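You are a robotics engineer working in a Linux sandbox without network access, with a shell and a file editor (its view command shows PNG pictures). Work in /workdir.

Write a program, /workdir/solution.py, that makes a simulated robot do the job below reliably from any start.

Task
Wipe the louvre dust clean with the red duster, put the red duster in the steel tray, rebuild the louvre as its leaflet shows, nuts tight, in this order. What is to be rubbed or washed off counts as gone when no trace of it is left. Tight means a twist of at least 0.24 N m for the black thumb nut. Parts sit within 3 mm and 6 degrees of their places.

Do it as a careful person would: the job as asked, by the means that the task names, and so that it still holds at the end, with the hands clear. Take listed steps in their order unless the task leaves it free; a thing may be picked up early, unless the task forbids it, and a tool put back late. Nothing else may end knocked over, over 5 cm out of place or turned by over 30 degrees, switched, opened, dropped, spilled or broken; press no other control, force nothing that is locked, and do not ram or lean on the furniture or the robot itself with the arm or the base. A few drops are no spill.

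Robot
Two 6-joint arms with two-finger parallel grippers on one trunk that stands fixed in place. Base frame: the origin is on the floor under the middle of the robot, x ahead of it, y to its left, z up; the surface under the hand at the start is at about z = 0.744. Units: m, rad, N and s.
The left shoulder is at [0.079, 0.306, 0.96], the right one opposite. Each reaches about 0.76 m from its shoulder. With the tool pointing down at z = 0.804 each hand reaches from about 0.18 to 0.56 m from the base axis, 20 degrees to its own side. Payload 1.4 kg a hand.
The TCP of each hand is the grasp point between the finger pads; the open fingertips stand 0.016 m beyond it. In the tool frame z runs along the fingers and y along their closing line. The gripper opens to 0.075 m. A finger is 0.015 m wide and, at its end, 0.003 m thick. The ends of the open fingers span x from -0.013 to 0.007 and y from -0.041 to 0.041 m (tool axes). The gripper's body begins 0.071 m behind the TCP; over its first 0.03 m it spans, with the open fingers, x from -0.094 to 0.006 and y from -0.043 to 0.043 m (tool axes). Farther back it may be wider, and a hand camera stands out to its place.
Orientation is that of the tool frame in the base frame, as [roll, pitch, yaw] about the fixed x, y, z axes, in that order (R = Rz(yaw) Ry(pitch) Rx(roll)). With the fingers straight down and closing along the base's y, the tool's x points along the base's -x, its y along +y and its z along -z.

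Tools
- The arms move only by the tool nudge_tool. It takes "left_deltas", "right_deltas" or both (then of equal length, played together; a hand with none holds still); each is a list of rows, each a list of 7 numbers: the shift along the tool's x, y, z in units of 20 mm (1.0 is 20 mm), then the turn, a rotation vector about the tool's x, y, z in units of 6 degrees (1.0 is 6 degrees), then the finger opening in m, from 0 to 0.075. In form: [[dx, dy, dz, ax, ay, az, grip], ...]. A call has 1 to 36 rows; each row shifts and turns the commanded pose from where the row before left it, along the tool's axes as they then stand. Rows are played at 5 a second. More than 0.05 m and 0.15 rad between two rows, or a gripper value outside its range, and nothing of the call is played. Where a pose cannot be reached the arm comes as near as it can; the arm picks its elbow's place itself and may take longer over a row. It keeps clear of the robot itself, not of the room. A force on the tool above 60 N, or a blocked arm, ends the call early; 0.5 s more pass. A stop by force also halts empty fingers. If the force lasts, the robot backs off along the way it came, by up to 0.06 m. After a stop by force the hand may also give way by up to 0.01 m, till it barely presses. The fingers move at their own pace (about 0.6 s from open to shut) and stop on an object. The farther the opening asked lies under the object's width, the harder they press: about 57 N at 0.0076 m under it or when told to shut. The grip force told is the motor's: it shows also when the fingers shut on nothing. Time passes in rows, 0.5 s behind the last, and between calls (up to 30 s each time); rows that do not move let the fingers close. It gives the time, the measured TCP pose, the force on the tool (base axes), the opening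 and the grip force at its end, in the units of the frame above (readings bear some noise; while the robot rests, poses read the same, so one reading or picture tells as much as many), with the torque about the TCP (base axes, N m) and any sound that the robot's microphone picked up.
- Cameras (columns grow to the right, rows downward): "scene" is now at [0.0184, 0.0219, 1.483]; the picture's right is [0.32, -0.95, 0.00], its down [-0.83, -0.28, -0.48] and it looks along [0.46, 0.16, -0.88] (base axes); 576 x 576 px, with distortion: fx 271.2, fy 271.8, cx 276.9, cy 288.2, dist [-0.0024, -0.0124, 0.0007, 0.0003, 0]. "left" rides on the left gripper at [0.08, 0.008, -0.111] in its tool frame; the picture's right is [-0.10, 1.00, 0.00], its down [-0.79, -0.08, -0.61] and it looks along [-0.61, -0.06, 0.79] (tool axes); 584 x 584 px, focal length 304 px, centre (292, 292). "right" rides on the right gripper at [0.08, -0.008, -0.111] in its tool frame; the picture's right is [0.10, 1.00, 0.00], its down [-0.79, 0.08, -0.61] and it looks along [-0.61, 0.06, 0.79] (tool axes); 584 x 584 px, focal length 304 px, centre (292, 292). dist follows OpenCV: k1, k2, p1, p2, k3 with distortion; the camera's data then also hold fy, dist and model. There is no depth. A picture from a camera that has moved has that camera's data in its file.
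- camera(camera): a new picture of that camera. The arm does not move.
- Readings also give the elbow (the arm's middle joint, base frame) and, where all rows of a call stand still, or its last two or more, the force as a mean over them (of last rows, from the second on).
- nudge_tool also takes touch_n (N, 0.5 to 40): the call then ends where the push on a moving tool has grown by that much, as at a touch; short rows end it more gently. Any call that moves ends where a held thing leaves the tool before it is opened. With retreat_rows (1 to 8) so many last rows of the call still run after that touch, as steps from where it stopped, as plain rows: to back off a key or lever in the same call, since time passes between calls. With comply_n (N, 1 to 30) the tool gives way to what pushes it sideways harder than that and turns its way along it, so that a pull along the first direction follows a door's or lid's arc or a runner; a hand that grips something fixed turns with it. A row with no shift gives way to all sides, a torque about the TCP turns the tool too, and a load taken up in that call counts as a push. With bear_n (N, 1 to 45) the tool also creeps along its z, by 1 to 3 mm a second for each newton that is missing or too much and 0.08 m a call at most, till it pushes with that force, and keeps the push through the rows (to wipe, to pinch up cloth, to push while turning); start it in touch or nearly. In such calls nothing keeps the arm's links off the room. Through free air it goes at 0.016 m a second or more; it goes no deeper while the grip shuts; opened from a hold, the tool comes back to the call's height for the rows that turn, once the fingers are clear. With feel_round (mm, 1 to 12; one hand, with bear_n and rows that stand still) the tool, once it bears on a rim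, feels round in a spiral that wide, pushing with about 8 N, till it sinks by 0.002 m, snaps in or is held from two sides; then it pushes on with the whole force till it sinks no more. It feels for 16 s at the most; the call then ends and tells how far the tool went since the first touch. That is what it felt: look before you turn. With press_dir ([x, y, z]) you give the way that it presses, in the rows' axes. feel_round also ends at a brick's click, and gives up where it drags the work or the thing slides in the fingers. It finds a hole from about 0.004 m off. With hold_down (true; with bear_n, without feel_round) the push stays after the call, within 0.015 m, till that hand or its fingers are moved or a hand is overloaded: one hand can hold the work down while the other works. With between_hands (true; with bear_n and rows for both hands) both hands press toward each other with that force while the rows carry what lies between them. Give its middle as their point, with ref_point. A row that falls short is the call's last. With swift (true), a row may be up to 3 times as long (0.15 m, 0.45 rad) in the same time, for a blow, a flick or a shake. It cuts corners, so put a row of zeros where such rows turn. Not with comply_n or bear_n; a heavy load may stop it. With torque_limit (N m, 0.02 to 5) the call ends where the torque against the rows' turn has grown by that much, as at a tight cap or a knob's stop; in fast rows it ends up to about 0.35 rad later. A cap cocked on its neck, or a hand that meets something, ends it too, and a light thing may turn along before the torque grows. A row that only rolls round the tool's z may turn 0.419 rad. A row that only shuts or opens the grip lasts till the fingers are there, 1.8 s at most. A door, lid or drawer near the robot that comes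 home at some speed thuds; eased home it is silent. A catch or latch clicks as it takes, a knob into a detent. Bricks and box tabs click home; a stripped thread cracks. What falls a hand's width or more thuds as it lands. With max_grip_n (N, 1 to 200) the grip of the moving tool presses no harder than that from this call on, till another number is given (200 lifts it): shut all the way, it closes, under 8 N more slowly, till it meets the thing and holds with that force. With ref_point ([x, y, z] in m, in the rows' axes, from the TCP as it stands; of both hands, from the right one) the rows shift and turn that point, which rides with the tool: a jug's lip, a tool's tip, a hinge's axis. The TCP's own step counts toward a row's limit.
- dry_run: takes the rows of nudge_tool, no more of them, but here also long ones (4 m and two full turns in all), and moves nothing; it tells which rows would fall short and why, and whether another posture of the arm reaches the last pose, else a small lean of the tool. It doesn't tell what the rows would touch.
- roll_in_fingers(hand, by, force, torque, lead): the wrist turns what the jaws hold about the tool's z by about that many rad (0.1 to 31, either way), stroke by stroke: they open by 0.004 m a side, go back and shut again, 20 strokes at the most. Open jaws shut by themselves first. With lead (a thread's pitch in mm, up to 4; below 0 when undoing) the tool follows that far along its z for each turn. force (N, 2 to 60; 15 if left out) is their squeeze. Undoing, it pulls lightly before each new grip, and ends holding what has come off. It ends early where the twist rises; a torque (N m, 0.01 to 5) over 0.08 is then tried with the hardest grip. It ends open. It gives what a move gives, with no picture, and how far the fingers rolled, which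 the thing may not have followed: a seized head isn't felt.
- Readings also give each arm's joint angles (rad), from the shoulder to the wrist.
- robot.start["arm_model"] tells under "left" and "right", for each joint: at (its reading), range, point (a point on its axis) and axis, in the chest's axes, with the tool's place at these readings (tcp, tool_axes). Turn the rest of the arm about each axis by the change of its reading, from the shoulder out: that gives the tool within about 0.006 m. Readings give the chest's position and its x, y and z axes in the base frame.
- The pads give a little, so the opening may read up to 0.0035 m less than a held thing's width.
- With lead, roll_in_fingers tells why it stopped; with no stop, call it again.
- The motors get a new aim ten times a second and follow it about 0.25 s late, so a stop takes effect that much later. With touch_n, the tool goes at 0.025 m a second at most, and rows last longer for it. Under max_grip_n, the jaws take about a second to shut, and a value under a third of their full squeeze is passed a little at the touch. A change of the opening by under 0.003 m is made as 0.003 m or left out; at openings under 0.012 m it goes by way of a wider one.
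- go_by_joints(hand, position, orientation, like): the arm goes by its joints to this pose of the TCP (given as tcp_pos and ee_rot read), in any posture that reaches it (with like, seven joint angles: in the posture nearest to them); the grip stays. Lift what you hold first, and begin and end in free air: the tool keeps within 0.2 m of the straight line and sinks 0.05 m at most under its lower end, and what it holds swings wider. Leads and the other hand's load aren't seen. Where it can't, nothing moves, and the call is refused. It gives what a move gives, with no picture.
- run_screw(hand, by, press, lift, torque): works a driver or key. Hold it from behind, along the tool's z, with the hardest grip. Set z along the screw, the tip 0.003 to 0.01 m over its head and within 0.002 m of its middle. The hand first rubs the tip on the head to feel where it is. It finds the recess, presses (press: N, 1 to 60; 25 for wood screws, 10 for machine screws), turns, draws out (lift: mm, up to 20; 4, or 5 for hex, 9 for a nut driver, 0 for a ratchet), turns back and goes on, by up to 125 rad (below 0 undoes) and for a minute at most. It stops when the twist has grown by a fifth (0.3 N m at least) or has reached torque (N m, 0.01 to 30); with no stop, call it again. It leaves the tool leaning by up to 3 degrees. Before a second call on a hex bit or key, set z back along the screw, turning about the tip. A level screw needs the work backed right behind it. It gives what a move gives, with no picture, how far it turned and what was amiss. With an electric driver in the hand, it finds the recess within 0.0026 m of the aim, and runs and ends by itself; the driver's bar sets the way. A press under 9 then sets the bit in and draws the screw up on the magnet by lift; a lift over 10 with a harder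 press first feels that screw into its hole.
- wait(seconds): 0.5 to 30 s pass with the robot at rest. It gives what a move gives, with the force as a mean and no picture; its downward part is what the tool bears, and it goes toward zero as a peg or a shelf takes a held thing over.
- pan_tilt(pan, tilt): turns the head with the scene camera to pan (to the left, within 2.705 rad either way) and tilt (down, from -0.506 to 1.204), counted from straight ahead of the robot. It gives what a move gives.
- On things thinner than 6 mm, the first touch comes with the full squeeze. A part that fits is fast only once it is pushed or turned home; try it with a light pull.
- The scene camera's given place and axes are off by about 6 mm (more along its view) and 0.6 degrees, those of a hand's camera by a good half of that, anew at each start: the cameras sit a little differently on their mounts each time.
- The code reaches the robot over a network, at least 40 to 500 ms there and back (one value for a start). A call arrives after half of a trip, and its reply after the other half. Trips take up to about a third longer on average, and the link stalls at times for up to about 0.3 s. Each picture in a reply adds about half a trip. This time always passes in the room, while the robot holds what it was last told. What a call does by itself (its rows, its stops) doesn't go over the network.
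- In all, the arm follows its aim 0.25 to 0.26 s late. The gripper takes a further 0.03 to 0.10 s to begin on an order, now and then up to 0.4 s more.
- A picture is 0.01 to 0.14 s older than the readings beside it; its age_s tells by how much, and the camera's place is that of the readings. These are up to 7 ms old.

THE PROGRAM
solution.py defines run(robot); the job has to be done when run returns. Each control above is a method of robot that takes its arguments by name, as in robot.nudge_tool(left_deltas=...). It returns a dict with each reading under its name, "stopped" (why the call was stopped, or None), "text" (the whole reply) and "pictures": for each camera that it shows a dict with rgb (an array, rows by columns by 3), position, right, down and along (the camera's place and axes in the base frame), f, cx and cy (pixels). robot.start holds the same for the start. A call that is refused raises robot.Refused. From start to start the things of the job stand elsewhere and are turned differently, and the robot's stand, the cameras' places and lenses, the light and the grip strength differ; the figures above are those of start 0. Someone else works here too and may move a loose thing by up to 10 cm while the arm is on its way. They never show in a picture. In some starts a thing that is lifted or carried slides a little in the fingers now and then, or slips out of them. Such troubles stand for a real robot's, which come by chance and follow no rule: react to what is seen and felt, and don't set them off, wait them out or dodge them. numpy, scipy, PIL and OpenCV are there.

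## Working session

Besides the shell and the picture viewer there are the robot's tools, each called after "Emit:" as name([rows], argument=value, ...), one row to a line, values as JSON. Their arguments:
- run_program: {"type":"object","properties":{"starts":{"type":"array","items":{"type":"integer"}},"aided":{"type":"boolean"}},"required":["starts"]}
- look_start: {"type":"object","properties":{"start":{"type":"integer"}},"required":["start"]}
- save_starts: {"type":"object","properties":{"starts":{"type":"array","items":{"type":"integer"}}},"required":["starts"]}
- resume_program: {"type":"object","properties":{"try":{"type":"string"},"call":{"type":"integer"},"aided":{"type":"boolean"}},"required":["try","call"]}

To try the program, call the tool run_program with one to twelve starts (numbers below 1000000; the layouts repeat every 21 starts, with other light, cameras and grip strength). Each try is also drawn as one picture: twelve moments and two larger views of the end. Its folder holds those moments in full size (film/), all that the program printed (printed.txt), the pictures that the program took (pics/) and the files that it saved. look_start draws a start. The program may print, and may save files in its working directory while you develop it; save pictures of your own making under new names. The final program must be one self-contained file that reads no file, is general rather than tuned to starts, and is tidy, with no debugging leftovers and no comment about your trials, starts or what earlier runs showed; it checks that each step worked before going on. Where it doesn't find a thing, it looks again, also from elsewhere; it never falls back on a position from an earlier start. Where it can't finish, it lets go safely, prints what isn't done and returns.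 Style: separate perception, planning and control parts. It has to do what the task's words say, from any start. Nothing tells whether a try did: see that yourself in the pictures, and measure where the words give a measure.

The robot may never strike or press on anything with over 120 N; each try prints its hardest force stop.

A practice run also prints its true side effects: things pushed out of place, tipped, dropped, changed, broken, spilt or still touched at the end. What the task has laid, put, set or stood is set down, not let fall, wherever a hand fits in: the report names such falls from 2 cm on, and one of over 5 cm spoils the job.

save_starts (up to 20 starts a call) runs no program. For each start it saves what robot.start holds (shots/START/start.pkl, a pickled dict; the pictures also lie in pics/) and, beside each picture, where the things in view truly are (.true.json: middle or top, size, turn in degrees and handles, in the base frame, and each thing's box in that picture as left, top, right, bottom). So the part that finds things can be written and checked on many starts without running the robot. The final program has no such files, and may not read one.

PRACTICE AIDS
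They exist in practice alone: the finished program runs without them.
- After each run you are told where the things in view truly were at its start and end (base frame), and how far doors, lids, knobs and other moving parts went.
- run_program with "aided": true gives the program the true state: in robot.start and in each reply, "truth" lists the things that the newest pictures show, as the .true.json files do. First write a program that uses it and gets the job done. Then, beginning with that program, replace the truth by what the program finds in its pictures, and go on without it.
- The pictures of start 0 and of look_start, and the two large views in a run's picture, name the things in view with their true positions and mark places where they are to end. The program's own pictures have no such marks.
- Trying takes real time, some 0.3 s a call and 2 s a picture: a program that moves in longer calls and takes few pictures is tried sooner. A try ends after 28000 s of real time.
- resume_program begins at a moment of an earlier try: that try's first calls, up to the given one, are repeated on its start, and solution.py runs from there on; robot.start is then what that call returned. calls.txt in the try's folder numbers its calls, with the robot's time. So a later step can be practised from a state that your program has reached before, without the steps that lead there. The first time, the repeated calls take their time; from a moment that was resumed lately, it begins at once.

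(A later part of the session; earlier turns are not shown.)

Emit:
run_program(starts=[46,47,49,54,58,59,76,97,55,34,100,101], aided=true)

```text
start 46: the program ran to its end; ended at 1810 s after 787 calls; force stops 0; side effects: none; picture: runs/031_start46/film.png
truly, at the start (base frame, m): red duster middle [0.557, -0.413, 0.752], its own corners [[0.574, -0.342, 0.751], [0.588, -0.407, 0.742], [0.666, -0.46, 0.744], [0.535, -0.357, 0.752]], 34% lying open; louvre dust middle [0.581, -0.15, 0.778], turned -101.0 degrees; steel tray top [0.362, -0.579, 0.745], turned -88.0 degrees; washed vane middle [0.489, 0.202, 0.762], turned -101.0 degrees; washed vane middle [0.484, 0.176, 0.762], turned -101.0 degrees; washed vane middle [0.479, 0.151, 0.762], turned -101.0 degrees; washed vane middle [0.474, 0.125, 0.762], turned -101.0 degrees; washed vane middle [0.469, 0.1, 0.762], turned -101.0 degrees; washed vane middle [0.361, -0.34, 0.762], turned -107.0 degrees; washed vane middle [0.354, -0.365, 0.762], turned -107.0 degrees; washed vane middle [0.347, -0.39, 0.762], turned -107.0 degrees; washed vane middle [0.339, -0.415, 0.762], turned -107.0 degrees; tie bar middle [0.644, -0.225, 0.749], turned -87.0 degrees; trim strip middle [0.61, 0.288, 0.756], turned -11.0 degrees; trim strip middle [0.598, 0.23, 0.756], turned -11.0 degrees; black thumb nut middle [0.379, 0.069, 0.748], turned 94.0 degrees
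truly, at the end (base frame, m): red duster middle [0.369, -0.568, 0.76], its own corners [[0.41, -0.524, 0.746], [0.399, -0.566, 0.746], [0.439, -0.578, 0.746], [0.363, -0.51, 0.776]], 25% lying open; steel tray top [0.362, -0.579, 0.745], turned -88.0 degrees; washed vane middle [0.472, -0.014, 0.764], turned -101.0 degrees; washed vane middle [0.466, -0.042, 0.764], turned -101.0 degrees; washed vane middle [0.462, -0.07, 0.764], turned -101.0 degrees; washed vane middle [0.456, -0.097, 0.764], turned -101.0 degrees; washed vane middle [0.45, -0.124, 0.764], turned -101.0 degrees; washed vane middle [0.446, -0.152, 0.764], turned -101.0 degrees; washed vane middle [0.44, -0.179, 0.764], turned -101.0 degrees; washed vane middle [0.435, -0.207, 0.764], turned -101.0 degrees; washed vane middle [0.429, -0.234, 0.764], turned -101.0 degrees; tie bar middle [0.451, -0.125, 0.778], turned -101.0 degrees; trim strip middle [0.536, -0.14, 0.78], turned -101.0 degrees; trim strip middle [0.365, -0.108, 0.78], turned -101.0 degrees; black thumb nut middle [0.565, 0.004, 0.793], turned -18.0 degrees; black thumb nut middle [0.336, -0.253, 0.79], turned 5.0 degrees

start 47: the program ran to its end; ended at 1659 s after 743 calls; force stops 0; side effects: none; picture: runs/031_start47/film.png
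truly, at the start (base frame, m): red duster middle [0.548, 0.13, 0.76], its own corners [[0.467, 0.152, 0.758], [0.519, 0.087, 0.748], [0.565, 0.037, 0.758], [0.633, 0.162, 0.751]], 43% lying open; louvre dust middle [0.443, 0.412, 0.784], turned -76.0 degrees; steel tray top [0.415, -0.033, 0.751], turned -86.0 degrees; washed vane middle [0.236, 0.689, 0.768], turned -77.0 degrees; washed vane middle [0.242, 0.663, 0.768], turned -77.0 degrees; washed vane middle [0.248, 0.638, 0.768], turned -77.0 degrees; washed vane middle [0.253, 0.613, 0.768], turned -77.0 degrees; washed vane middle [0.259, 0.587, 0.768], turned -77.0 degrees; washed vane middle [0.363, 0.174, 0.768], turned -68.0 degrees; washed vane middle [0.372, 0.15, 0.768], turned -68.0 degrees; washed vane middle [0.382, 0.126, 0.768], turned -68.0 degrees; washed vane middle [0.392, 0.102, 0.768], turned -68.0 degrees; tie bar middle [0.581, 0.385, 0.755], turned -78.0 degrees; trim strip middle [0.246, 0.857, 0.762], turned 0.0 degrees; trim strip middle [0.246, 0.797, 0.762], turned 0.0 degrees; black thumb nut middle [0.406, 0.701, 0.753], turned -48.0 degrees
truly, at the end (base frame, m): red duster middle [0.427, -0.029, 0.771], its own corners [[0.464, 0.019, 0.755], [0.374, -0.003, 0.752], [0.438, -0.084, 0.759], [0.48, -0.001, 0.754]], 26% lying open; steel tray top [0.415, -0.033, 0.751], turned -86.0 degrees; washed vane middle [0.288, 0.489, 0.77], turned -76.0 degrees; washed vane middle [0.294, 0.461, 0.77], turned -76.0 degrees; washed vane middle [0.301, 0.434, 0.77], turned -76.0 degrees; washed vane middle [0.308, 0.407, 0.77], turned -76.0 degrees; washed vane middle [0.314, 0.38, 0.77], turned -76.0 degrees; washed vane middle [0.32, 0.352, 0.77], turned -76.0 degrees; washed vane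 middle [0.327, 0.326, 0.77], turned -76.0 degrees; washed vane middle [0.335, 0.299, 0.77], turned -76.0 degrees; washed vane middle [0.341, 0.271, 0.77], turned -76.0 degrees; tie bar middle [0.312, 0.379, 0.786], turned 104.0 degrees; trim strip middle [0.229, 0.359, 0.786], turned 104.0 degrees; trim strip middle [0.399, 0.4, 0.786], turned 104.0 degrees; black thumb nut middle [0.264, 0.215, 0.795], turned -135.0 degrees; black thumb nut middle [0.434, 0.257, 0.795], turned -59.0 degrees

start 49: the program ran to its end; ended at 2286 s after 1007 calls; force stops 0; side effects: none; picture: runs/031_start49/film.png
truly, at the start (base frame, m): red duster middle [0.56, -0.194, 0.756], its own corners [[0.51, -0.157, 0.739], [0.542, -0.217, 0.738], [0.604, -0.255, 0.738], [0.603, -0.162, 0.745]], 30% lying open; louvre dust middle [0.465, 0.074, 0.774], turned -77.0 degrees; steel tray top [0.492, -0.428, 0.741], turned -88.0 degrees; washed vane middle [0.221, 0.337, 0.758], turned -74.0 degrees; washed vane middle [0.228, 0.312, 0.758], turned -74.0 degrees; washed vane middle [0.235, 0.287, 0.758], turned -74.0 degrees; washed vane middle [0.242, 0.262, 0.758], turned -74.0 degrees; washed vane middle [0.25, 0.237, 0.758], turned -74.0 degrees; washed vane middle [0.377, -0.178, 0.758], turned -64.0 degrees; washed vane middle [0.388, -0.202, 0.758], turned -64.0 degrees; washed vane middle [0.399, -0.225, 0.758], turned -64.0 degrees; washed vane middle [0.411, -0.248, 0.758], turned -64.0 degrees; tie bar middle [0.577, 0.134, 0.745], turned 96.0 degrees; trim strip middle [0.286, 0.515, 0.752], turned 11.0 degrees; trim strip middle [0.298, 0.456, 0.752], turned 11.0 degrees; black thumb nut middle [0.405, 0.39, 0.744], turned 20.0 degrees
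truly, at the end (base frame, m): red duster middle [0.498, -0.429, 0.756], its own corners [[0.416, -0.398, 0.743], [0.479, -0.425, 0.743], [0.525, -0.476, 0.743], [0.56, -0.407, 0.747]], 32% lying open; steel tray top [0.492, -0.428, 0.741], turned -88.0 degrees; washed vane middle [0.309, 0.152, 0.76], turned -76.0 degrees; washed vane middle [0.317, 0.125, 0.76], turned -76.0 degrees; washed vane middle [0.322, 0.097, 0.76], turned -76.0 degrees; washed vane middle [0.331, 0.07, 0.76], turned -77.0 degrees; washed vane middle [0.335, 0.043, 0.76], turned -77.0 degrees; washed vane middle [0.342, 0.016, 0.76], turned -76.0 degrees; washed vane middle [0.349, -0.011, 0.76], turned -76.0 degrees; washed vane middle [0.356, -0.038, 0.76], turned -76.0 degrees; washed vane middle [0.362, -0.066, 0.76], turned -77.0 degrees; tie bar middle [0.337, 0.043, 0.774], turned 103.0 degrees; trim strip middle [0.422, 0.063, 0.776], turned -77.0 degrees; trim strip middle [0.251, 0.024, 0.776], turned -77.0 degrees; black thumb nut middle [0.455, -0.081, 0.786], turned -93.0 degrees; black thumb nut middle [0.387, 0.207, 0.786], turned -68.0 degrees

start 54: the program ran to its end; ended at 1640 s after 797 calls; force stops 0; side effects: none; picture: runs/031_start54/film.png
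truly, at the start (base frame, m): red duster middle [0.709, -0.142, 0.751], its own corners [[0.623, -0.098, 0.769], [0.692, -0.176, 0.74], [0.661, -0.212, 0.736], [0.731, -0.139, 0.736]], 27% lying open; louvre dust middle [0.599, 0.079, 0.772], turned -79.0 degrees; steel tray top [0.547, -0.408, 0.739], turned -88.0 degrees; washed vane middle [0.419, 0.367, 0.756], turned -91.0 degrees; washed vane middle [0.419, 0.341, 0.756], turned -91.0 degrees; washed vane middle [0.418, 0.315, 0.756], turned -91.0 degrees; washed vane middle [0.418, 0.289, 0.756], turned -91.0 degrees; washed vane middle [0.418, 0.263, 0.756], turned -91.0 degrees; washed vane middle [0.474, -0.19, 0.756], turned -73.0 degrees; washed vane middle [0.482, -0.215, 0.756], turned -73.0 degrees; washed vane middle [0.489, -0.24, 0.756], turned -73.0 degrees; washed vane middle [0.497, -0.265, 0.756], turned -73.0 degrees; tie bar middle [0.68, 0.174, 0.743], turned 116.0 degrees; trim strip middle [0.434, 0.521, 0.75], turned 9.0 degrees; trim strip middle [0.444, 0.462, 0.75], turned 9.0 degrees; black thumb nut middle [0.472, 0.021, 0.741], turned 100.0 degrees
truly, at the end (base frame, m): red duster middle [0.571, -0.409, 0.755], its own corners [[0.532, -0.389, 0.74], [0.534, -0.412, 0.749], [0.496, -0.405, 0.74], [0.561, -0.361, 0.744]], 19% lying open; steel tray top [0.547, -0.408, 0.739], turned -88.0 degrees; washed vane middle [0.447, 0.162, 0.758], turned -79.0 degrees; washed vane middle [0.453, 0.135, 0.758], turned -79.0 degrees; washed vane middle [0.457, 0.107, 0.758], turned -79.0 degrees; washed vane middle [0.464, 0.08, 0.758], turned -79.0 degrees; washed vane middle [0.468, 0.053, 0.758], turned -79.0 degrees; washed vane middle [0.473, 0.025, 0.758], turned -79.0 degrees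; washed vane middle [0.478, -0.003, 0.758], turned -79.0 degrees; washed vane middle [0.485, -0.03, 0.758], turned -79.0 degrees; washed vane middle [0.491, -0.058, 0.758], turned -79.0 degrees; tie bar middle [0.468, 0.053, 0.772], turned 101.0 degrees; trim strip middle [0.382, 0.036, 0.774], turned -79.0 degrees; trim strip middle [0.555, 0.07, 0.774], turned -79.0 degrees; black thumb nut middle [0.353, 0.181, 0.783], turned 115.0 degrees; black thumb nut middle [0.583, -0.076, 0.783], turned -116.0 degrees

start 58: the program ran to its end; ended at 1731 s after 707 calls; force stops 0; side effects: none; picture: runs/031_start58/film.png
truly, at the start (base frame, m): red duster middle [0.573, -0.163, 0.747], its own corners [[0.571, -0.092, 0.749], [0.545, -0.075, 0.739], [0.567, -0.151, 0.734], [0.64, -0.246, 0.734]], 33% lying open; louvre dust middle [0.511, 0.211, 0.77], turned -93.0 degrees; steel tray top [0.421, -0.268, 0.737], turned -85.0 degrees; washed vane middle [0.402, 0.545, 0.754], turned -89.0 degrees; washed vane middle [0.403, 0.519, 0.754], turned -89.0 degrees; washed vane middle [0.403, 0.493, 0.754], turned -89.0 degrees; washed vane middle [0.404, 0.467, 0.754], turned -89.0 degrees; washed vane middle [0.405, 0.441, 0.754], turned -89.0 degrees; washed vane middle [0.339, -0.008, 0.754], turned -92.0 degrees; washed vane middle [0.337, -0.034, 0.754], turned -92.0 degrees; washed vane middle [0.336, -0.06, 0.754], turned -92.0 degrees; washed vane middle [0.335, -0.086, 0.754], turned -92.0 degrees; tie bar middle [0.629, 0.16, 0.741], turned 86.0 degrees; trim strip middle [0.446, 0.694, 0.748], turned 5.0 degrees; trim strip middle [0.451, 0.634, 0.748], turned 5.0 degrees; black thumb nut middle [0.633, 0.388, 0.74], turned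 86.0 degrees
truly, at the end (base frame, m): red duster middle [0.414, -0.279, 0.751], its own corners [[0.41, -0.222, 0.744], [0.421, -0.261, 0.738], [0.488, -0.233, 0.738], [0.448, -0.33, 0.77]], 23% lying open; steel tray top [0.421, -0.268, 0.737], turned -85.0 degrees; washed vane middle [0.385, 0.332, 0.756], turned -93.0 degrees; washed vane middle [0.384, 0.303, 0.756], turned -93.0 degrees; washed vane middle [0.381, 0.275, 0.756], turned -93.0 degrees; washed vane middle [0.38, 0.247, 0.756], turned -93.0 degrees; washed vane middle [0.378, 0.219, 0.756], turned -93.0 degrees; washed vane middle [0.377, 0.191, 0.756], turned -93.0 degrees; washed vane middle [0.375, 0.163, 0.756], turned -93.0 degrees; washed vane middle [0.374, 0.135, 0.756], turned -93.0 degrees; washed vane middle [0.372, 0.107, 0.756], turned -93.0 degrees; tie bar middle [0.378, 0.221, 0.77], turned 87.0 degrees; trim strip middle [0.291, 0.225, 0.772], turned -93.0 degrees; trim strip middle [0.465, 0.215, 0.772], turned -93.0 degrees; black thumb nut middle [0.282, 0.077, 0.782], turned -13.0 degrees; black thumb nut middle [0.474, 0.362, 0.782], turned 69.0 degrees

start 59: the program ran to its end; ended at 1345 s after 658 calls; force stops 0; side effects: none; picture: runs/031_start59/film.png
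truly, at the start (base frame, m): red duster middle [0.592, -0.354, 0.757], its own corners [[0.52, -0.311, 0.756], [0.553, -0.388, 0.745], [0.584, -0.448, 0.755], [0.682, -0.345, 0.749]], 43% lying open; louvre dust middle [0.563, -0.054, 0.781], turned -91.0 degrees; steel tray top [0.464, -0.512, 0.748], turned -127.0 degrees; washed vane middle [0.426, 0.269, 0.765], turned -102.0 degrees; washed vane middle [0.42, 0.243, 0.765], turned -102.0 degrees; washed vane middle [0.415, 0.218, 0.765], turned -102.0 degrees; washed vane middle [0.409, 0.192, 0.765], turned -102.0 degrees; washed vane middle [0.404, 0.167, 0.765], turned -102.0 degrees; washed vane middle [0.418, -0.277, 0.765], turned -84.0 degrees; washed vane middle [0.421, -0.303, 0.765], turned -84.0 degrees; washed vane middle [0.423, -0.329, 0.765], turned -84.0 degrees; washed vane middle [0.426, -0.354, 0.765], turned -84.0 degrees; tie bar middle [0.615, -0.129, 0.752], turned -91.0 degrees; trim strip middle [0.474, 0.405, 0.759], turned -1.0 degrees; trim strip middle [0.473, 0.345, 0.759], turned -1.0 degrees; black thumb nut middle [0.417, 0.015, 0.751], turned 46.0 degrees
truly, at the end (base frame, m): red duster middle [0.47, -0.509, 0.766], its own corners [[0.447, -0.452, 0.749], [0.416, -0.498, 0.749], [0.424, -0.565, 0.749], [0.538, -0.486, 0.753]], 31% lying open; washed vane middle [0.432, 0.06, 0.767], turned -91.0 degrees; washed vane middle [0.433, 0.032, 0.767], turned -91.0 degrees; washed vane middle [0.432, 0.004, 0.767], turned -91.0 degrees; washed vane middle [0.431, -0.024, 0.767], turned -91.0 degrees; washed vane middle [0.429, -0.052, 0.767], turned -91.0 degrees; washed vane middle [0.431, -0.08, 0.767], turned -91.0 degrees; washed vane middle [0.429, -0.108, 0.767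], turned -91.0 degrees; washed vane middle [0.429, -0.135, 0.767], turned -91.0 degrees; washed vane middle [0.428, -0.163, 0.767], turned -91.0 degrees; tie bar middle [0.431, -0.052, 0.781], turned -91.0 degrees; trim strip middle [0.343, -0.05, 0.783], turned -91.0 degrees; trim strip middle [0.518, -0.054, 0.783], turned -92.0 degrees; black thumb nut middle [0.515, -0.202, 0.793], turned 12.0 degrees; black thumb nut middle [0.346, 0.098, 0.793], turned -164.0 degrees; black thumb nut middle [0.34, -0.198, 0.793], turned -96.0 degrees

start 76: the program ran to its end; ended at 2288 s after 1003 calls; force stops 0; side effects: none; picture: runs/031_start76/film.png
truly, at the start (base frame, m): red duster middle [0.49, -0.432, 0.762], its own corners [[0.479, -0.394, 0.741], [0.42, -0.403, 0.746], [0.492, -0.488, 0.746], [0.521, -0.402, 0.748]], 22% lying open; louvre dust middle [0.479, -0.126, 0.777], turned -99.0 degrees; steel tray top [0.308, -0.564, 0.745], turned -80.0 degrees; washed vane middle [0.343, 0.228, 0.761], turned -96.0 degrees; washed vane middle [0.34, 0.202, 0.761], turned -96.0 degrees; washed vane middle [0.337, 0.176, 0.761], turned -96.0 degrees; washed vane middle [0.334, 0.151, 0.761], turned -96.0 degrees; washed vane middle [0.331, 0.125, 0.761], turned -96.0 degrees; washed vane middle [0.26, -0.325, 0.761], turned -101.0 degrees; washed vane middle [0.255, -0.35, 0.761], turned -101.0 degrees; washed vane middle [0.251, -0.376, 0.761], turned -101.0 degrees; washed vane middle [0.246, -0.401, 0.761], turned -101.0 degrees; tie bar middle [0.561, -0.162, 0.749], turned -99.0 degrees; trim strip middle [0.456, 0.33, 0.756], turned -5.0 degrees; trim strip middle [0.451, 0.27, 0.756], turned -5.0 degrees; black thumb nut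 middle [0.537, 0.423, 0.747], turned -156.0 degrees
truly, at the end (base frame, m): red duster middle [0.32, -0.567, 0.764], its own corners [[0.32, -0.531, 0.746], [0.257, -0.51, 0.749], [0.318, -0.611, 0.745], [0.338, -0.557, 0.747]], 20% lying open; steel tray top [0.308, -0.564, 0.745], turned -80.0 degrees; washed vane middle [0.366, 0.005, 0.763], turned -99.0 degrees; washed vane middle [0.361, -0.022, 0.763], turned -99.0 degrees; washed vane middle [0.357, -0.05, 0.763], turned -99.0 degrees; washed vane middle [0.353, -0.078, 0.764], turned -99.0 degrees; washed vane middle [0.348, -0.106, 0.764], turned -99.0 degrees; washed vane middle [0.345, -0.134, 0.764], turned -99.0 degrees; washed vane middle [0.339, -0.161, 0.764], turned -99.0 degrees; washed vane middle [0.336, -0.189, 0.764], turned -99.0 degrees; washed vane middle [0.331, -0.217, 0.764], turned -99.0 degrees; tie bar middle [0.349, -0.104, 0.778], turned -98.0 degrees; trim strip middle [0.435, -0.12, 0.78], turned -99.0 degrees; trim strip middle [0.262, -0.094, 0.78], turned -99.0 degrees; black thumb nut middle [0.284, 0.054, 0.789], turned 169.0 degrees; black thumb nut middle [0.457, 0.027, 0.789], turned 148.0 degrees

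start 97: the program ran to its end; ended at 1719 s after 734 calls; force stops 0; side effects: none; picture: runs/031_start97/film.png
truly, at the start (base frame, m): red duster middle [0.49, -0.432, 0.762], its own corners [[0.479, -0.394, 0.741], [0.42, -0.403, 0.746], [0.492, -0.489, 0.746], [0.521, -0.402, 0.748]], 22% lying open; louvre dust middle [0.479, -0.126, 0.777], turned -99.0 degrees; steel tray top [0.308, -0.564, 0.745], turned -80.0 degrees; washed vane middle [0.343, 0.228, 0.761], turned -96.0 degrees; washed vane middle [0.34, 0.202, 0.761], turned -96.0 degrees; washed vane middle [0.337, 0.176, 0.761], turned -96.0 degrees; washed vane middle [0.334, 0.151, 0.761], turned -96.0 degrees; washed vane middle [0.331, 0.125, 0.761], turned -96.0 degrees; washed vane middle [0.26, -0.325, 0.761], turned -101.0 degrees; washed vane middle [0.255, -0.35, 0.761], turned -101.0 degrees; washed vane middle [0.251, -0.376, 0.761], turned -101.0 degrees; washed vane middle [0.246, -0.401, 0.761], turned -101.0 degrees; tie bar middle [0.561, -0.162, 0.749], turned -99.0 degrees; trim strip middle [0.456, 0.33, 0.756], turned -5.0 degrees; trim strip middle [0.451, 0.27, 0.756], turned -5.0 degrees; black thumb nut middle [0.537, 0.423, 0.747], turned -156.0 degrees
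truly, at the end (base frame, m): red duster middle [0.314, -0.55, 0.761], its own corners [[0.295, -0.519, 0.745], [0.26, -0.493, 0.764], [0.314, -0.619, 0.758], [0.279, -0.555, 0.745]], 26% lying open; steel tray top [0.308, -0.564, 0.745], turned -80.0 degrees; washed vane middle [0.365, 0.005, 0.763], turned -99.0 degrees; washed vane middle [0.36, -0.023, 0.763], turned -99.0 degrees; washed vane middle [0.356, -0.05, 0.763], turned -99.0 degrees; washed vane middle [0.352, -0.078, 0.764], turned -99.0 degrees; washed vane middle [0.349, -0.106, 0.763], turned -99.0 degrees; washed vane middle [0.343, -0.133, 0.763], turned -98.0 degrees; washed vane middle [0.341, -0.161, 0.763], turned -99.0 degrees; washed vane middle [0.336, -0.189, 0.763], turned -99.0 degrees; washed vane middle [0.332, -0.216, 0.764], turned -99.0 degrees; tie bar middle [0.348, -0.106, 0.778], turned -98.0 degrees; trim strip middle [0.434, -0.119, 0.78], turned -99.0 degrees; trim strip middle [0.262, -0.094, 0.78], turned -99.0 degrees; black thumb nut middle [0.284, 0.054, 0.789], turned 171.0 degrees; black thumb nut middle [0.457, 0.027, 0.789], turned 145.0 degrees

start 55: the program ran to its end; ended at 1516 s after 749 calls; force stops 0; side effects: none; picture: runs/031_start55/film.png
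truly, at the start (base frame, m): red duster middle [0.49, -0.432, 0.762], its own corners [[0.479, -0.394, 0.741], [0.42, -0.403, 0.746], [0.492, -0.488, 0.746], [0.521, -0.402, 0.748]], 22% lying open; louvre dust middle [0.479, -0.126, 0.777], turned -99.0 degrees; steel tray top [0.308, -0.564, 0.745], turned -80.0 degrees; washed vane middle [0.343, 0.228, 0.761], turned -96.0 degrees; washed vane middle [0.34, 0.202, 0.761], turned -96.0 degrees; washed vane middle [0.337, 0.176, 0.761], turned -96.0 degrees; washed vane middle [0.334, 0.151, 0.761], turned -96.0 degrees; washed vane middle [0.331, 0.125, 0.761], turned -96.0 degrees; washed vane middle [0.26, -0.325, 0.761], turned -101.0 degrees; washed vane middle [0.255, -0.35, 0.761], turned -101.0 degrees; washed vane middle [0.251, -0.376, 0.761], turned -101.0 degrees; washed vane middle [0.246, -0.401, 0.761], turned -101.0 degrees; tie bar middle [0.561, -0.162, 0.749], turned -99.0 degrees; trim strip middle [0.456, 0.33, 0.756], turned -5.0 degrees; trim strip middle [0.451, 0.27, 0.756], turned -5.0 degrees; black thumb nut middle [0.537, 0.423, 0.747], turned -156.0 degrees
truly, at the end (base frame, m): red duster middle [0.32, -0.564, 0.763], its own corners [[0.264, -0.513, 0.745], [0.26, -0.51, 0.747], [0.335, -0.607, 0.745], [0.347, -0.551, 0.747]], 19% lying open; steel tray top [0.308, -0.564, 0.745], turned -80.0 degrees; washed vane middle [0.366, 0.005, 0.763], turned -99.0 degrees; washed vane middle [0.361, -0.023, 0.763], turned -99.0 degrees; washed vane middle [0.357, -0.05, 0.763], turned -99.0 degrees; washed vane middle [0.351, -0.078, 0.763], turned -99.0 degrees; washed vane middle [0.347, -0.105, 0.763], turned -99.0 degrees; washed vane middle [0.345, -0.134, 0.763], turned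 -99.0 degrees; washed vane middle [0.341, -0.161, 0.763], turned -99.0 degrees; washed vane middle [0.336, -0.189, 0.763], turned -99.0 degrees; washed vane middle [0.331, -0.217, 0.763], turned -99.0 degrees; tie bar middle [0.348, -0.105, 0.778], turned -98.0 degrees; trim strip middle [0.262, -0.094, 0.78], turned -99.0 degrees; trim strip middle [0.436, -0.118, 0.78], turned -99.0 degrees; black thumb nut middle [0.284, 0.054, 0.789], turned 174.0 degrees; black thumb nut middle [0.457, 0.027, 0.789], turned 149.0 degrees

start 34: the program ran to its end; ended at 1675 s after 801 calls; force stops 0; side effects: none; picture: runs/031_start34/film.png
truly, at the start (base frame, m): red duster middle [0.49, -0.432, 0.762], its own corners [[0.479, -0.394, 0.741], [0.42, -0.403, 0.746], [0.492, -0.489, 0.746], [0.521, -0.402, 0.748]], 22% lying open; louvre dust middle [0.479, -0.126, 0.777], turned -99.0 degrees; washed vane middle [0.343, 0.228, 0.761], turned -96.0 degrees; washed vane middle [0.34, 0.202, 0.761], turned -96.0 degrees; washed vane middle [0.337, 0.176, 0.761], turned -96.0 degrees; washed vane middle [0.334, 0.151, 0.761], turned -96.0 degrees; washed vane middle [0.331, 0.125, 0.761], turned -96.0 degrees; washed vane middle [0.26, -0.325, 0.761], turned -101.0 degrees; washed vane middle [0.255, -0.35, 0.761], turned -101.0 degrees; washed vane middle [0.251, -0.376, 0.761], turned -101.0 degrees; washed vane middle [0.246, -0.401, 0.761], turned -101.0 degrees; tie bar middle [0.561, -0.162, 0.749], turned -99.0 degrees; trim strip middle [0.456, 0.33, 0.756], turned -5.0 degrees; trim strip middle [0.451, 0.27, 0.756], turned -5.0 degrees; black thumb nut middle [0.537, 0.423, 0.747], turned -156.0 degrees; black thumb nut middle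 [0.554, 0.126, 0.747], turned 164.0 degrees
truly, at the end (base frame, m): red duster middle [0.312, -0.571, 0.764], its own corners [[0.277, -0.513, 0.745], [0.278, -0.507, 0.747], [0.305, -0.622, 0.748], [0.343, -0.559, 0.747]], 22% lying open; steel tray top [0.308, -0.564, 0.745], turned -80.0 degrees; washed vane middle [0.366, 0.004, 0.763], turned -99.0 degrees; washed vane middle [0.361, -0.023, 0.763], turned -99.0 degrees; washed vane middle [0.357, -0.051, 0.763], turned -99.0 degrees; washed vane middle [0.353, -0.079, 0.764], turned -99.0 degrees; washed vane middle [0.348, -0.106, 0.763], turned -99.0 degrees; washed vane middle [0.344, -0.134, 0.763], turned -99.0 degrees; washed vane middle [0.34, -0.162, 0.763], turned -99.0 degrees; washed vane middle [0.336, -0.189, 0.763], turned -99.0 degrees; washed vane middle [0.331, -0.216, 0.763], turned -99.0 degrees; tie bar middle [0.348, -0.105, 0.778], turned -99.0 degrees; trim strip middle [0.435, -0.118, 0.78], turned -98.0 degrees; trim strip middle [0.262, -0.094, 0.78], turned -99.0 degrees; black thumb nut middle [0.284, 0.054, 0.789], turned 170.0 degrees; black thumb nut middle [0.457, 0.027, 0.789], turned 150.0 degrees

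start 100: the program ran to its end; ended at 1549 s after 720 calls; force stops 0; side effects: none; picture: runs/031_start100/film.png
truly, at the start (base frame, m): red duster middle [0.573, -0.163, 0.747], its own corners [[0.571, -0.092, 0.749], [0.545, -0.075, 0.739], [0.567, -0.151, 0.734], [0.64, -0.246, 0.734]], 33% lying open; louvre dust middle [0.511, 0.211, 0.77], turned -93.0 degrees; steel tray top [0.421, -0.268, 0.737], turned -85.0 degrees; washed vane middle [0.402, 0.545, 0.754], turned -89.0 degrees; washed vane middle [0.403, 0.519, 0.754], turned -89.0 degrees; washed vane middle [0.403, 0.493, 0.754], turned -89.0 degrees; washed vane middle [0.404, 0.467, 0.754], turned -89.0 degrees; washed vane middle [0.405, 0.441, 0.754], turned -89.0 degrees; washed vane middle [0.339, -0.008, 0.754], turned -92.0 degrees; washed vane middle [0.337, -0.034, 0.754], turned -92.0 degrees; washed vane middle [0.336, -0.06, 0.754], turned -92.0 degrees; washed vane middle [0.335, -0.086, 0.754], turned -92.0 degrees; tie bar middle [0.629, 0.16, 0.741], turned 86.0 degrees; trim strip middle [0.446, 0.694, 0.748], turned 5.0 degrees; trim strip middle [0.451, 0.634, 0.748], turned 5.0 degrees; black thumb nut middle [0.633, 0.388, 0.74], turned 86.0 degrees
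truly, at the end (base frame, m): red duster middle [0.447, -0.262, 0.754], its own corners [[0.427, -0.213, 0.739], [0.435, -0.262, 0.738], [0.467, -0.227, 0.74], [0.469, -0.282, 0.738]], 23% lying open; steel tray top [0.421, -0.268, 0.737], turned -85.0 degrees; washed vane middle [0.384, 0.332, 0.756], turned -93.0 degrees; washed vane middle [0.383, 0.303, 0.756], turned -93.0 degrees; washed vane middle [0.382, 0.275, 0.756], turned -93.0 degrees; washed vane middle [0.379, 0.247, 0.756], turned -93.0 degrees; washed vane middle [0.379, 0.219, 0.756], turned -93.0 degrees; washed vane middle [0.376, 0.192, 0.756], turned -93.0 degrees; washed vane middle [0.375, 0.163, 0.756], turned -93.0 degrees; washed vane middle [0.373, 0.135, 0.756], turned -93.0 degrees; washed vane middle [0.372, 0.108, 0.756], turned -93.0 degrees; tie bar middle [0.378, 0.22, 0.77], turned 87.0 degrees; trim strip middle [0.291, 0.224, 0.772], turned -93.0 degrees; trim strip middle [0.465, 0.215, 0.772], turned -93.0 degrees; black thumb nut middle [0.456, 0.066, 0.782], turned 9.0 degrees; black thumb nut middle [0.474, 0.362, 0.782], turned 77.0 degrees

start 101: the program ran to its end; ended at 1527 s after 732 calls; force stops 0; side effects: none; picture: runs/031_start101/film.png
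truly, at the start (base frame, m): red duster middle [0.592, -0.354, 0.757], its own corners [[0.519, -0.312, 0.756], [0.553, -0.388, 0.745], [0.583, -0.448, 0.755], [0.682, -0.345, 0.749]], 43% lying open; louvre dust middle [0.563, -0.055, 0.781], turned -91.0 degrees; steel tray top [0.464, -0.513, 0.748], turned -127.0 degrees; washed vane middle [0.426, 0.269, 0.765], turned -102.0 degrees; washed vane middle [0.42, 0.243, 0.765], turned -102.0 degrees; washed vane middle [0.415, 0.218, 0.765], turned -102.0 degrees; washed vane middle [0.41, 0.192, 0.765], turned -102.0 degrees; washed vane middle [0.404, 0.167, 0.765], turned -102.0 degrees; washed vane middle [0.418, -0.277, 0.765], turned -84.0 degrees; washed vane middle [0.42, -0.303, 0.765], turned -84.0 degrees; washed vane middle [0.423, -0.329, 0.765], turned -84.0 degrees; washed vane middle [0.426, -0.355, 0.765], turned -84.0 degrees; tie bar middle [0.615, -0.13, 0.752], turned -91.0 degrees; trim strip middle [0.474, 0.405, 0.759], turned -1.0 degrees; trim strip middle [0.474, 0.345, 0.759], turned -1.0 degrees; black thumb nut middle [0.417, 0.015, 0.751], turned 46.0 degrees
truly, at the end (base frame, m): red duster middle [0.475, -0.509, 0.765], its own corners [[0.444, -0.43, 0.753], [0.396, -0.545, 0.755], [0.462, -0.561, 0.75], [0.559, -0.501, 0.752]], 35% lying open; steel tray top [0.464, -0.513, 0.748], turned -127.0 degrees; washed vane middle [0.432, 0.06, 0.767], turned -91.0 degrees; washed vane middle [0.433, 0.033, 0.767], turned -91.0 degrees; washed vane middle [0.43, 0.005, 0.767], turned -91.0 degrees; washed vane middle [0.432, -0.024, 0.767], turned -91.0 degrees; washed vane middle [0.431, -0.052, 0.767], turned -91.0 degrees; washed vane middle [0.43, -0.08, 0.767], turned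 -91.0 degrees; washed vane middle [0.43, -0.108, 0.767], turned -91.0 degrees; washed vane middle [0.428, -0.136, 0.767], turned -91.0 degrees; washed vane middle [0.428, -0.164, 0.767], turned -91.0 degrees; tie bar middle [0.43, -0.051, 0.781], turned -91.0 degrees; trim strip middle [0.343, -0.051, 0.783], turned -91.0 degrees; trim strip middle [0.518, -0.055, 0.783], turned -91.0 degrees; black thumb nut middle [0.515, -0.202, 0.793], turned 1.0 degrees; black thumb nut middle [0.346, 0.098, 0.793], turned -175.0 degrees
```

```bash
cd /workdir && cp -r runs/031_* keep/ ; ./sm 031; ls runs | sed 's/_.*//' | uniq -c | tail -5; df -h . | tail -1
```

```text
031_start100 parts@0 off@5 tray@33 opening@43 v1@83 v2@109 v3@135 v4@163 v5@189 v6@214 v7@238 v8@267 v9@293 bar@317 reach@351 s1@351 s2@380 n1@411 n2@468 <473 !nut is not where it was see> <490 HUNT nut [-80 -400 -23 -60]> n3@551 <575 !nut nogo> n4@626 <637 drag left [-9.6 375.1 -11 ]> <664 !nut nogo> finish@719 <720 END t 1548.5 real 1425 left> 

031_start101 parts@0 off@5 tray@39 opening@48 v1@68 v2@106 v3@137 v4@162 v5@188 v6@214 v7@246 v8@270 v9@297 bar@322 <366 HUNT tie bar [0 0 8 90] (arr> <366 !tie bar unseen> <378 HUNT tie bar [0 0 8 90] (arr> reach@415 s1@415 s2@459 n1@492 n2@555 n3@610 n4@670 finish@731 <732 END t 1527.3 real 1598 left> 

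031_start34 parts@0 off@5 tray@39 opening@48 v1@50 v2@88 v3@112 v4@140 v5@165 v6@189 v7@214 v8@240 <269 HUNT vane [0 -84 0 0] False> <269 !vane unseen> <276 HUNT vane [0 -84 0 0] False> v9@301 bar@325 reach@357 <384 ROUTE GAP -29.2> <388 drag left [174.2 299.9 71.2]> <417 ROUTE GAP -19.3> <421 drag left [142.9 306.6 73.1]> s1@435 s2@468 n1@495 n2@553 n3@619 n4@678 <681 drag left [321 262.1 -16.1]> <707 !nut nogo> finish@800 <801 END t 1674.7 real 1789 left> 

031_start46 parts@0 off@40 tray@65 opening@74 v1@76 v2@103 v3@131 v4@155 v5@183 v6@208 v7@240 v8@267 v9@291 bar@315 <322 MOVED bar [215 -55] by [6 1> <350 HUNT tie bar [0 0 8 90] (arr> <350 !tie bar unseen> <362 HUNT tie bar [0 0 8 90] (arr> reach@397 s1@397 s2@451 n1@485 n2@553 n3@640 <644 drag left [194.6 169.7 -17 ]> n4@710 <713 drag left [149.7 581.4 -18.5> finish@786 <787 END t 1809.8 real 1869 left> 

031_start47 parts@0 off@17 <35 ROUTE GAP -6.2> tray@41 opening@50 v1@88 v2@114 v3@138 v4@164 v5@190 v6@218 v7@242 v8@266 v9@292 bar@318 reach@359 s1@359 s2@391 n1@438 n2@494 n3@555 n4@629 <651 !nut nogo> finish@742 <743 END t 1658.7 real 1610 left> 

031_start49 parts@0 off@21 tray@56 opening@65 v1@85 <93 ROUTE GAP 1.9> v2@112 <121 ROUTE GAP 0.0> <155 HUNT vane [0 84 0 0] False [> <155 !vane unseen> <162 HUNT vane [0 84 0 0] False [> v3@190 v4@219 <244 !vane nogo> <329 HUNT vane [0 28 0 0] False [> <329 !vane unseen> <336 HUNT vane [0 28 0 0] False [> v5@363 v6@393 v7@421 v8@446 v9@470 bar@494 reach@521 s1@521 s2@549 n1@582 n2@637 n3@710 <715 !nut is not where it was see> <721 HUNT nut [-153.6 -522 -20.8> <782 REFUSED go_by_joints it foun> <792 HUNT nut [-87.5 148.5 19 0 ]> <792 !nut has not come down tight> <793 REFUSED go_by_joints it foun> <821 HUNT nut [-87.5 148.5 19 0 ]> <821 !nut has not come down tight> <822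 REFUSED go_by_joints it foun> <847 HUNT nut [-87.5 148.5 19 0 ]> <847 !nut has not come down tight> <848 REFUSED go_by_joints it foun> <874 HUNT nut [-87.5 148.5 19 0 ]> <874 !nut has not come down tight> <875 REFUSED go_by_joints it foun> <900 HUNT nut [-87.5 148.5 19 0 ]> <900 !nut has not come down tight> <901 REFUSED go_by_joints it foun> <926 HUNT nut [-87.5 148.5 19 0 ]> <926 !nut has not come down tight> finish@926 <927 SKIPPED nut 3> n4@927 finish@995 <996 END t 2285.5 real 2219 left> 

031_start54 parts@0 off@5 <18 drag right [211.3 -245.2 -22> <40 ROUTE GAP -0.0> tray@48 opening@57 v1@105 v2@129 v3@153 v4@178 v5@202 v6@227 v7@255 <285 !vane nogo> v8@304 v9@331 bar@359 <393 !tie bar nogo> reach@455 s1@455 s2@486 n1@521 n2@584 n3@675 n4@734 finish@796 <797 END t 1639.5 real 1692 left> 

031_start55 parts@0 off@5 tray@39 opening@48 v1@50 v2@88 v3@117 v4@142 v5@167 v6@194 v7@231 <240 MOVED vane [-46 -259] by [0> <240 MOVED vane [-47 -287] by [0> v8@264 v9@303 bar@334 reach@366 <395 ROUTE GAP -28.3> <399 drag left [159.9 303.8 72.7]> <413 held UNSEEN fit 27/122/220 [> <429 ROUTE GAP -35.5> <433 drag left [164.7 305.7 73 ]> s1@450 s2@490 n1@518 n2@574 n3@633 n4@693 finish@748 <749 END t 1516.3 real 1660 left> 

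031_start58 parts@0 off@5 tray@33 opening@43 v1@81 v2@107 v3@131 v4@158 v5@185 v6@209 v7@233 v8@257 v9@283 bar@309 <357 HUNT tie bar [0 0 8 90] (arr> <357 !tie bar unseen> <369 HUNT tie bar [0 0 8 90] (arr> <393 !tie bar nogo> reach@415 s1@415 s2@443 n1@471 n2@532 n3@593 n4@649 finish@706 <707 END t 1731.0 real 1701 left> 

031_start59 parts@0 off@5 tray@39 opening@48 v1@68 v2@105 v3@129 v4@156 v5@184 v6@211 v7@236 v8@261 v9@288 bar@312 reach@340 s1@340 s2@378 n1@407 <414 !fingers did not get nut> <422 HUNT nut [83.6 549.3 -23.4 0> n2@484 n3@539 n4@595 finish@657 <658 END t 1345.2 real 1354 left> 

031_start76 parts@0 off@5 tray@39 opening@48 v1@50 v2@92 v3@119 v4@146 v5@173 v6@197 v7@226 <253 !vane nogo> <299 HUNT vane [0 -56 0 0] False> <299 !vane unseen> <306 HUNT vane [0 -56 0 0] False> v8@330 <358 !vane nogo> <440 HUNT vane [0 -84 0 0] False> <440 !vane unseen> <447 HUNT vane [0 -84 0 0] False> v9@471 bar@495 reach@529 <556 ROUTE GAP -24.9> <560 drag left [166 247.4 73.3] y> s1@574 <615 !strip nogo> <708 HUNT strip [87.5 0 6 90 ] (a> s2@708 n1@738 n2@798 n3@858 n4@919 <946 !nut nogo> finish@1002 <1003 END t 2287.6 real 2366 left> 

031_start97 parts@0 off@5 tray@39 <48 !duster does not lie inside> opening@65 v1@67 v2@105 v3@134 v4@161 v5@189 v6@220 v7@245 v8@269 v9@302 bar@328 reach@355 <383 ROUTE GAP -28.7> <387 drag left [171.5 299.9 74.9]> <415 ROUTE GAP -28.5> <419 drag left [159.2 302.5 76.9]> s1@433 s2@465 n1@496 n2@560 n3@617 n4@674 finish@733 <734 END t 1718.5 real 1835 left> 

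      5 024
      2 025
     12 026
     10 027
     12 031
/dev/vda        252G   14G   68G  18% /
```

```bash
cd /workdir && grep -h "END t" runs/031_*/log.txt | awk '{print $NF}' | tr '\n' ' '; ./lg 031_start49 710 830 | cut -c1-220
```

```text
0 0 0 0 0 0 0 0 0 0 0 0 
710  seen [0.2 0.2]
710 sits True ['true' ([87.7 -147.4 12.0] 0)]
710 == fitting and tightening nut 3 t 1531.5 real 1663
713 stock [1 1 0 0 0 1]
715 stock [1 1 0 0 0 1]
715 TROUBLE the thumb nut is not where it was seen
721 HUNT thumb nut [-153.6 -522 -20.8 -0] False ['true' ([87.7 -147.4 12.0] 0)]
725 stock nut(196151) nut(17587) nut(156163) [1 1 0 0 0 3]
725 grasp left 0.29 [195.4 151.2 -16.3] yaw -15.0 tilt -0.0 roll 0.0 -> [-87.8 148.9 26] yaw -60.0 tilt -0.0 roll 0.0 |[-0.8 1.1 0.3] 1.6
729 fingers 0.023 34.1
734 held True fit 28/28/44 [0 0 0 -0.1 0 -0.4] ['true' ([88.6 148.5 12.0] 0)] mine [-87.8 149.5 36.9 -59.8]
742  poise [0.1 -1.5 1.6 -0.2] |[-0.3 0.5 1.5] 3.7
743 in True nut [-0.6 0 5.5] |[-0.6 0.2 2.9] 5.9
752  seen [-0.2 0.9]
752 sits True ['true' ([88.6 148.5 12.0] 0)] |[0.8 0.4 -0.3] 0.8
781 driven True left 125 0 tilt -0.0 roll 0.0 3 4 4 5 -1 7 7 4 4 6 7 2 2 2 9 3 5 19 -4 T56
782 REFUSED go_by_joints it found no way there; nothing moved
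786  seen False
792 HUNT thumb nut [-87.5 148.5 19 0] False ['true' ([88.6 148.5 12.0] 0)]
792 sits False ['true' ([88.6 148.5 12.0] 0)]
792 TROUBLE the nut has not come down tight
793 REFUSED go_by_joints it found no way there; nothing moved
797  seen [0.2 -4.1]
797 sits True ['true' ([88.6 148.5 12.0] 0)] |[-0.4 0.6 -0.1] 1.1
810 driven True left 125 0 tilt -0.0 roll 0.0 25 -5 T65
811 REFUSED go_by_joints it found no way there; nothing moved
815  seen False
821 HUNT thumb nut [-87.5 148.5 19 0] False ['true' ([88.6 148.5 12.0] 0)]
821 sits False ['true' ([88.6 148.5 12.0] 0)]
821 TROUBLE the nut has not come down tight
822 REFUSED go_by_joints it found no way there; nothing moved
826  seen [0 -4]
826 sits True ['true' ([88.6 148.5 12.0] 0)]
```

```bash
cd /workdir/dev && cat t29.py | head -30; ./../lg 031_start49 781 797 pic | cut -c1-200; grep -n "^78[0-6]" ../runs/031_start49/calls.txt | cut -c1-400
```

```text
from dv import *
ims=[]
for run,ns in zip(sys.argv[3::2],sys.argv[4::2]):
    for r in data(run)['pics']:
        if r['n'] in eval(f'[{ns}]'): ims.append(label(cv2.resize(canvas(getpic(run,r),blind=True),(int(sys.argv[1]),)*2,interpolation=cv2.INTER_AREA),f"{run[-2:]} {r['n']}"))
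sheet(ims,'a',int(sys.argv[2]))

781 driven True left 125 0 tilt -0.0 roll 0.0 3 4 4 5 -1 7 7 4 4 6 7 2 2 2 9 3 5 19 -4 T56
782 REFUSED go_by_joints it found no way there; nothing moved
783 pic left [-73 210.5 87.7] yaw -11.2 tilt 5.7 roll -1.0 frame (87 96) rest [-0.02 -0.1 -0.02 -0.13 0.04 -0.23]
786 pic left [-126.1 56.2 87.2] yaw -13.2 tilt 7.7 roll -0.2 frame (36 61) rest [-0.02 -0.1 -0.02 -0.13 0.04 -0.23]
786  seen False
788 pic left [-71.3 107.7 140.8] yaw -55.6 tilt -0.7 roll 0.1 frame (163 205) rest [0.06 -0.04 0.05 0.02 0.08 0.57]
790 pic left [-38.4 143.7 104.7] yaw 3.8 tilt -0.3 roll 0.3 frame (243 253) rest [0.03 -0.06 0.12 -0.06 -0.31 -0.2]
792 pic left [-111.4 120.1 185.8] yaw -114.7 tilt -0.5 roll -0.5 frame (82 88) rest [-0.01 0.06 -0.04 -0.02 0.13 -0.22]
792 HUNT thumb nut [-87.5 148.5 19 0] False ['true' ([88.6 148.5 12.0] 0)]
792 sits False ['true' ([88.6 148.5 12.0] 0)]
792 TROUBLE the nut has not come down tight
793 REFUSED go_by_joints it found no way there; nothing moved
794 pic left [-76.6 214.9 121.4] yaw -45.4 tilt 4.9 roll 1.6 frame (124 142) rest [-0.04 -0.11 0 -0.27 0.17 -0]
797 pic left [-124 56.1 87.1] yaw -13.1 tilt 8.2 roll -0.3 frame (43 70) rest [0 0.05 -0.06 0.2 0 -0.25]
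797  seen [0.2 -4.1]
797 sits True ['true' ([88.6 148.5 12.0] 0)]
780:780 1737.5 s nudge_tool
781:781 1739.4 s nudge_tool
782:782 1741.1 s nudge_tool
783:783 1741.8 s camera
784:784 1744.2 s nudge_tool
785:785 1745.3 s go_by_joints
786:786 1745.7 s camera
```

```bash
cd /workdir/dev && python - <<'E'
from dv import *
run='031_start49';ims=[]
for r in data(run)['pics']:
    if r['n'] in (749,752,783,786,788,790,792,794):
        p=getpic(run,r);im=canvas(p,blind=True)
        dots(im,p,apply(pose([-0.0875,0.1485,0.019]),NUT.outline(apply(inv(pose([-0.0875,0.1485,0.019])),[p.eye])[0])[0]))
        ims.append(label(cv2.resize(im,(440,440),interpolation=cv2.INTER_AREA),str(r['n'])))
sheet(ims,'a',4)
E
```

```text
(no output)
```

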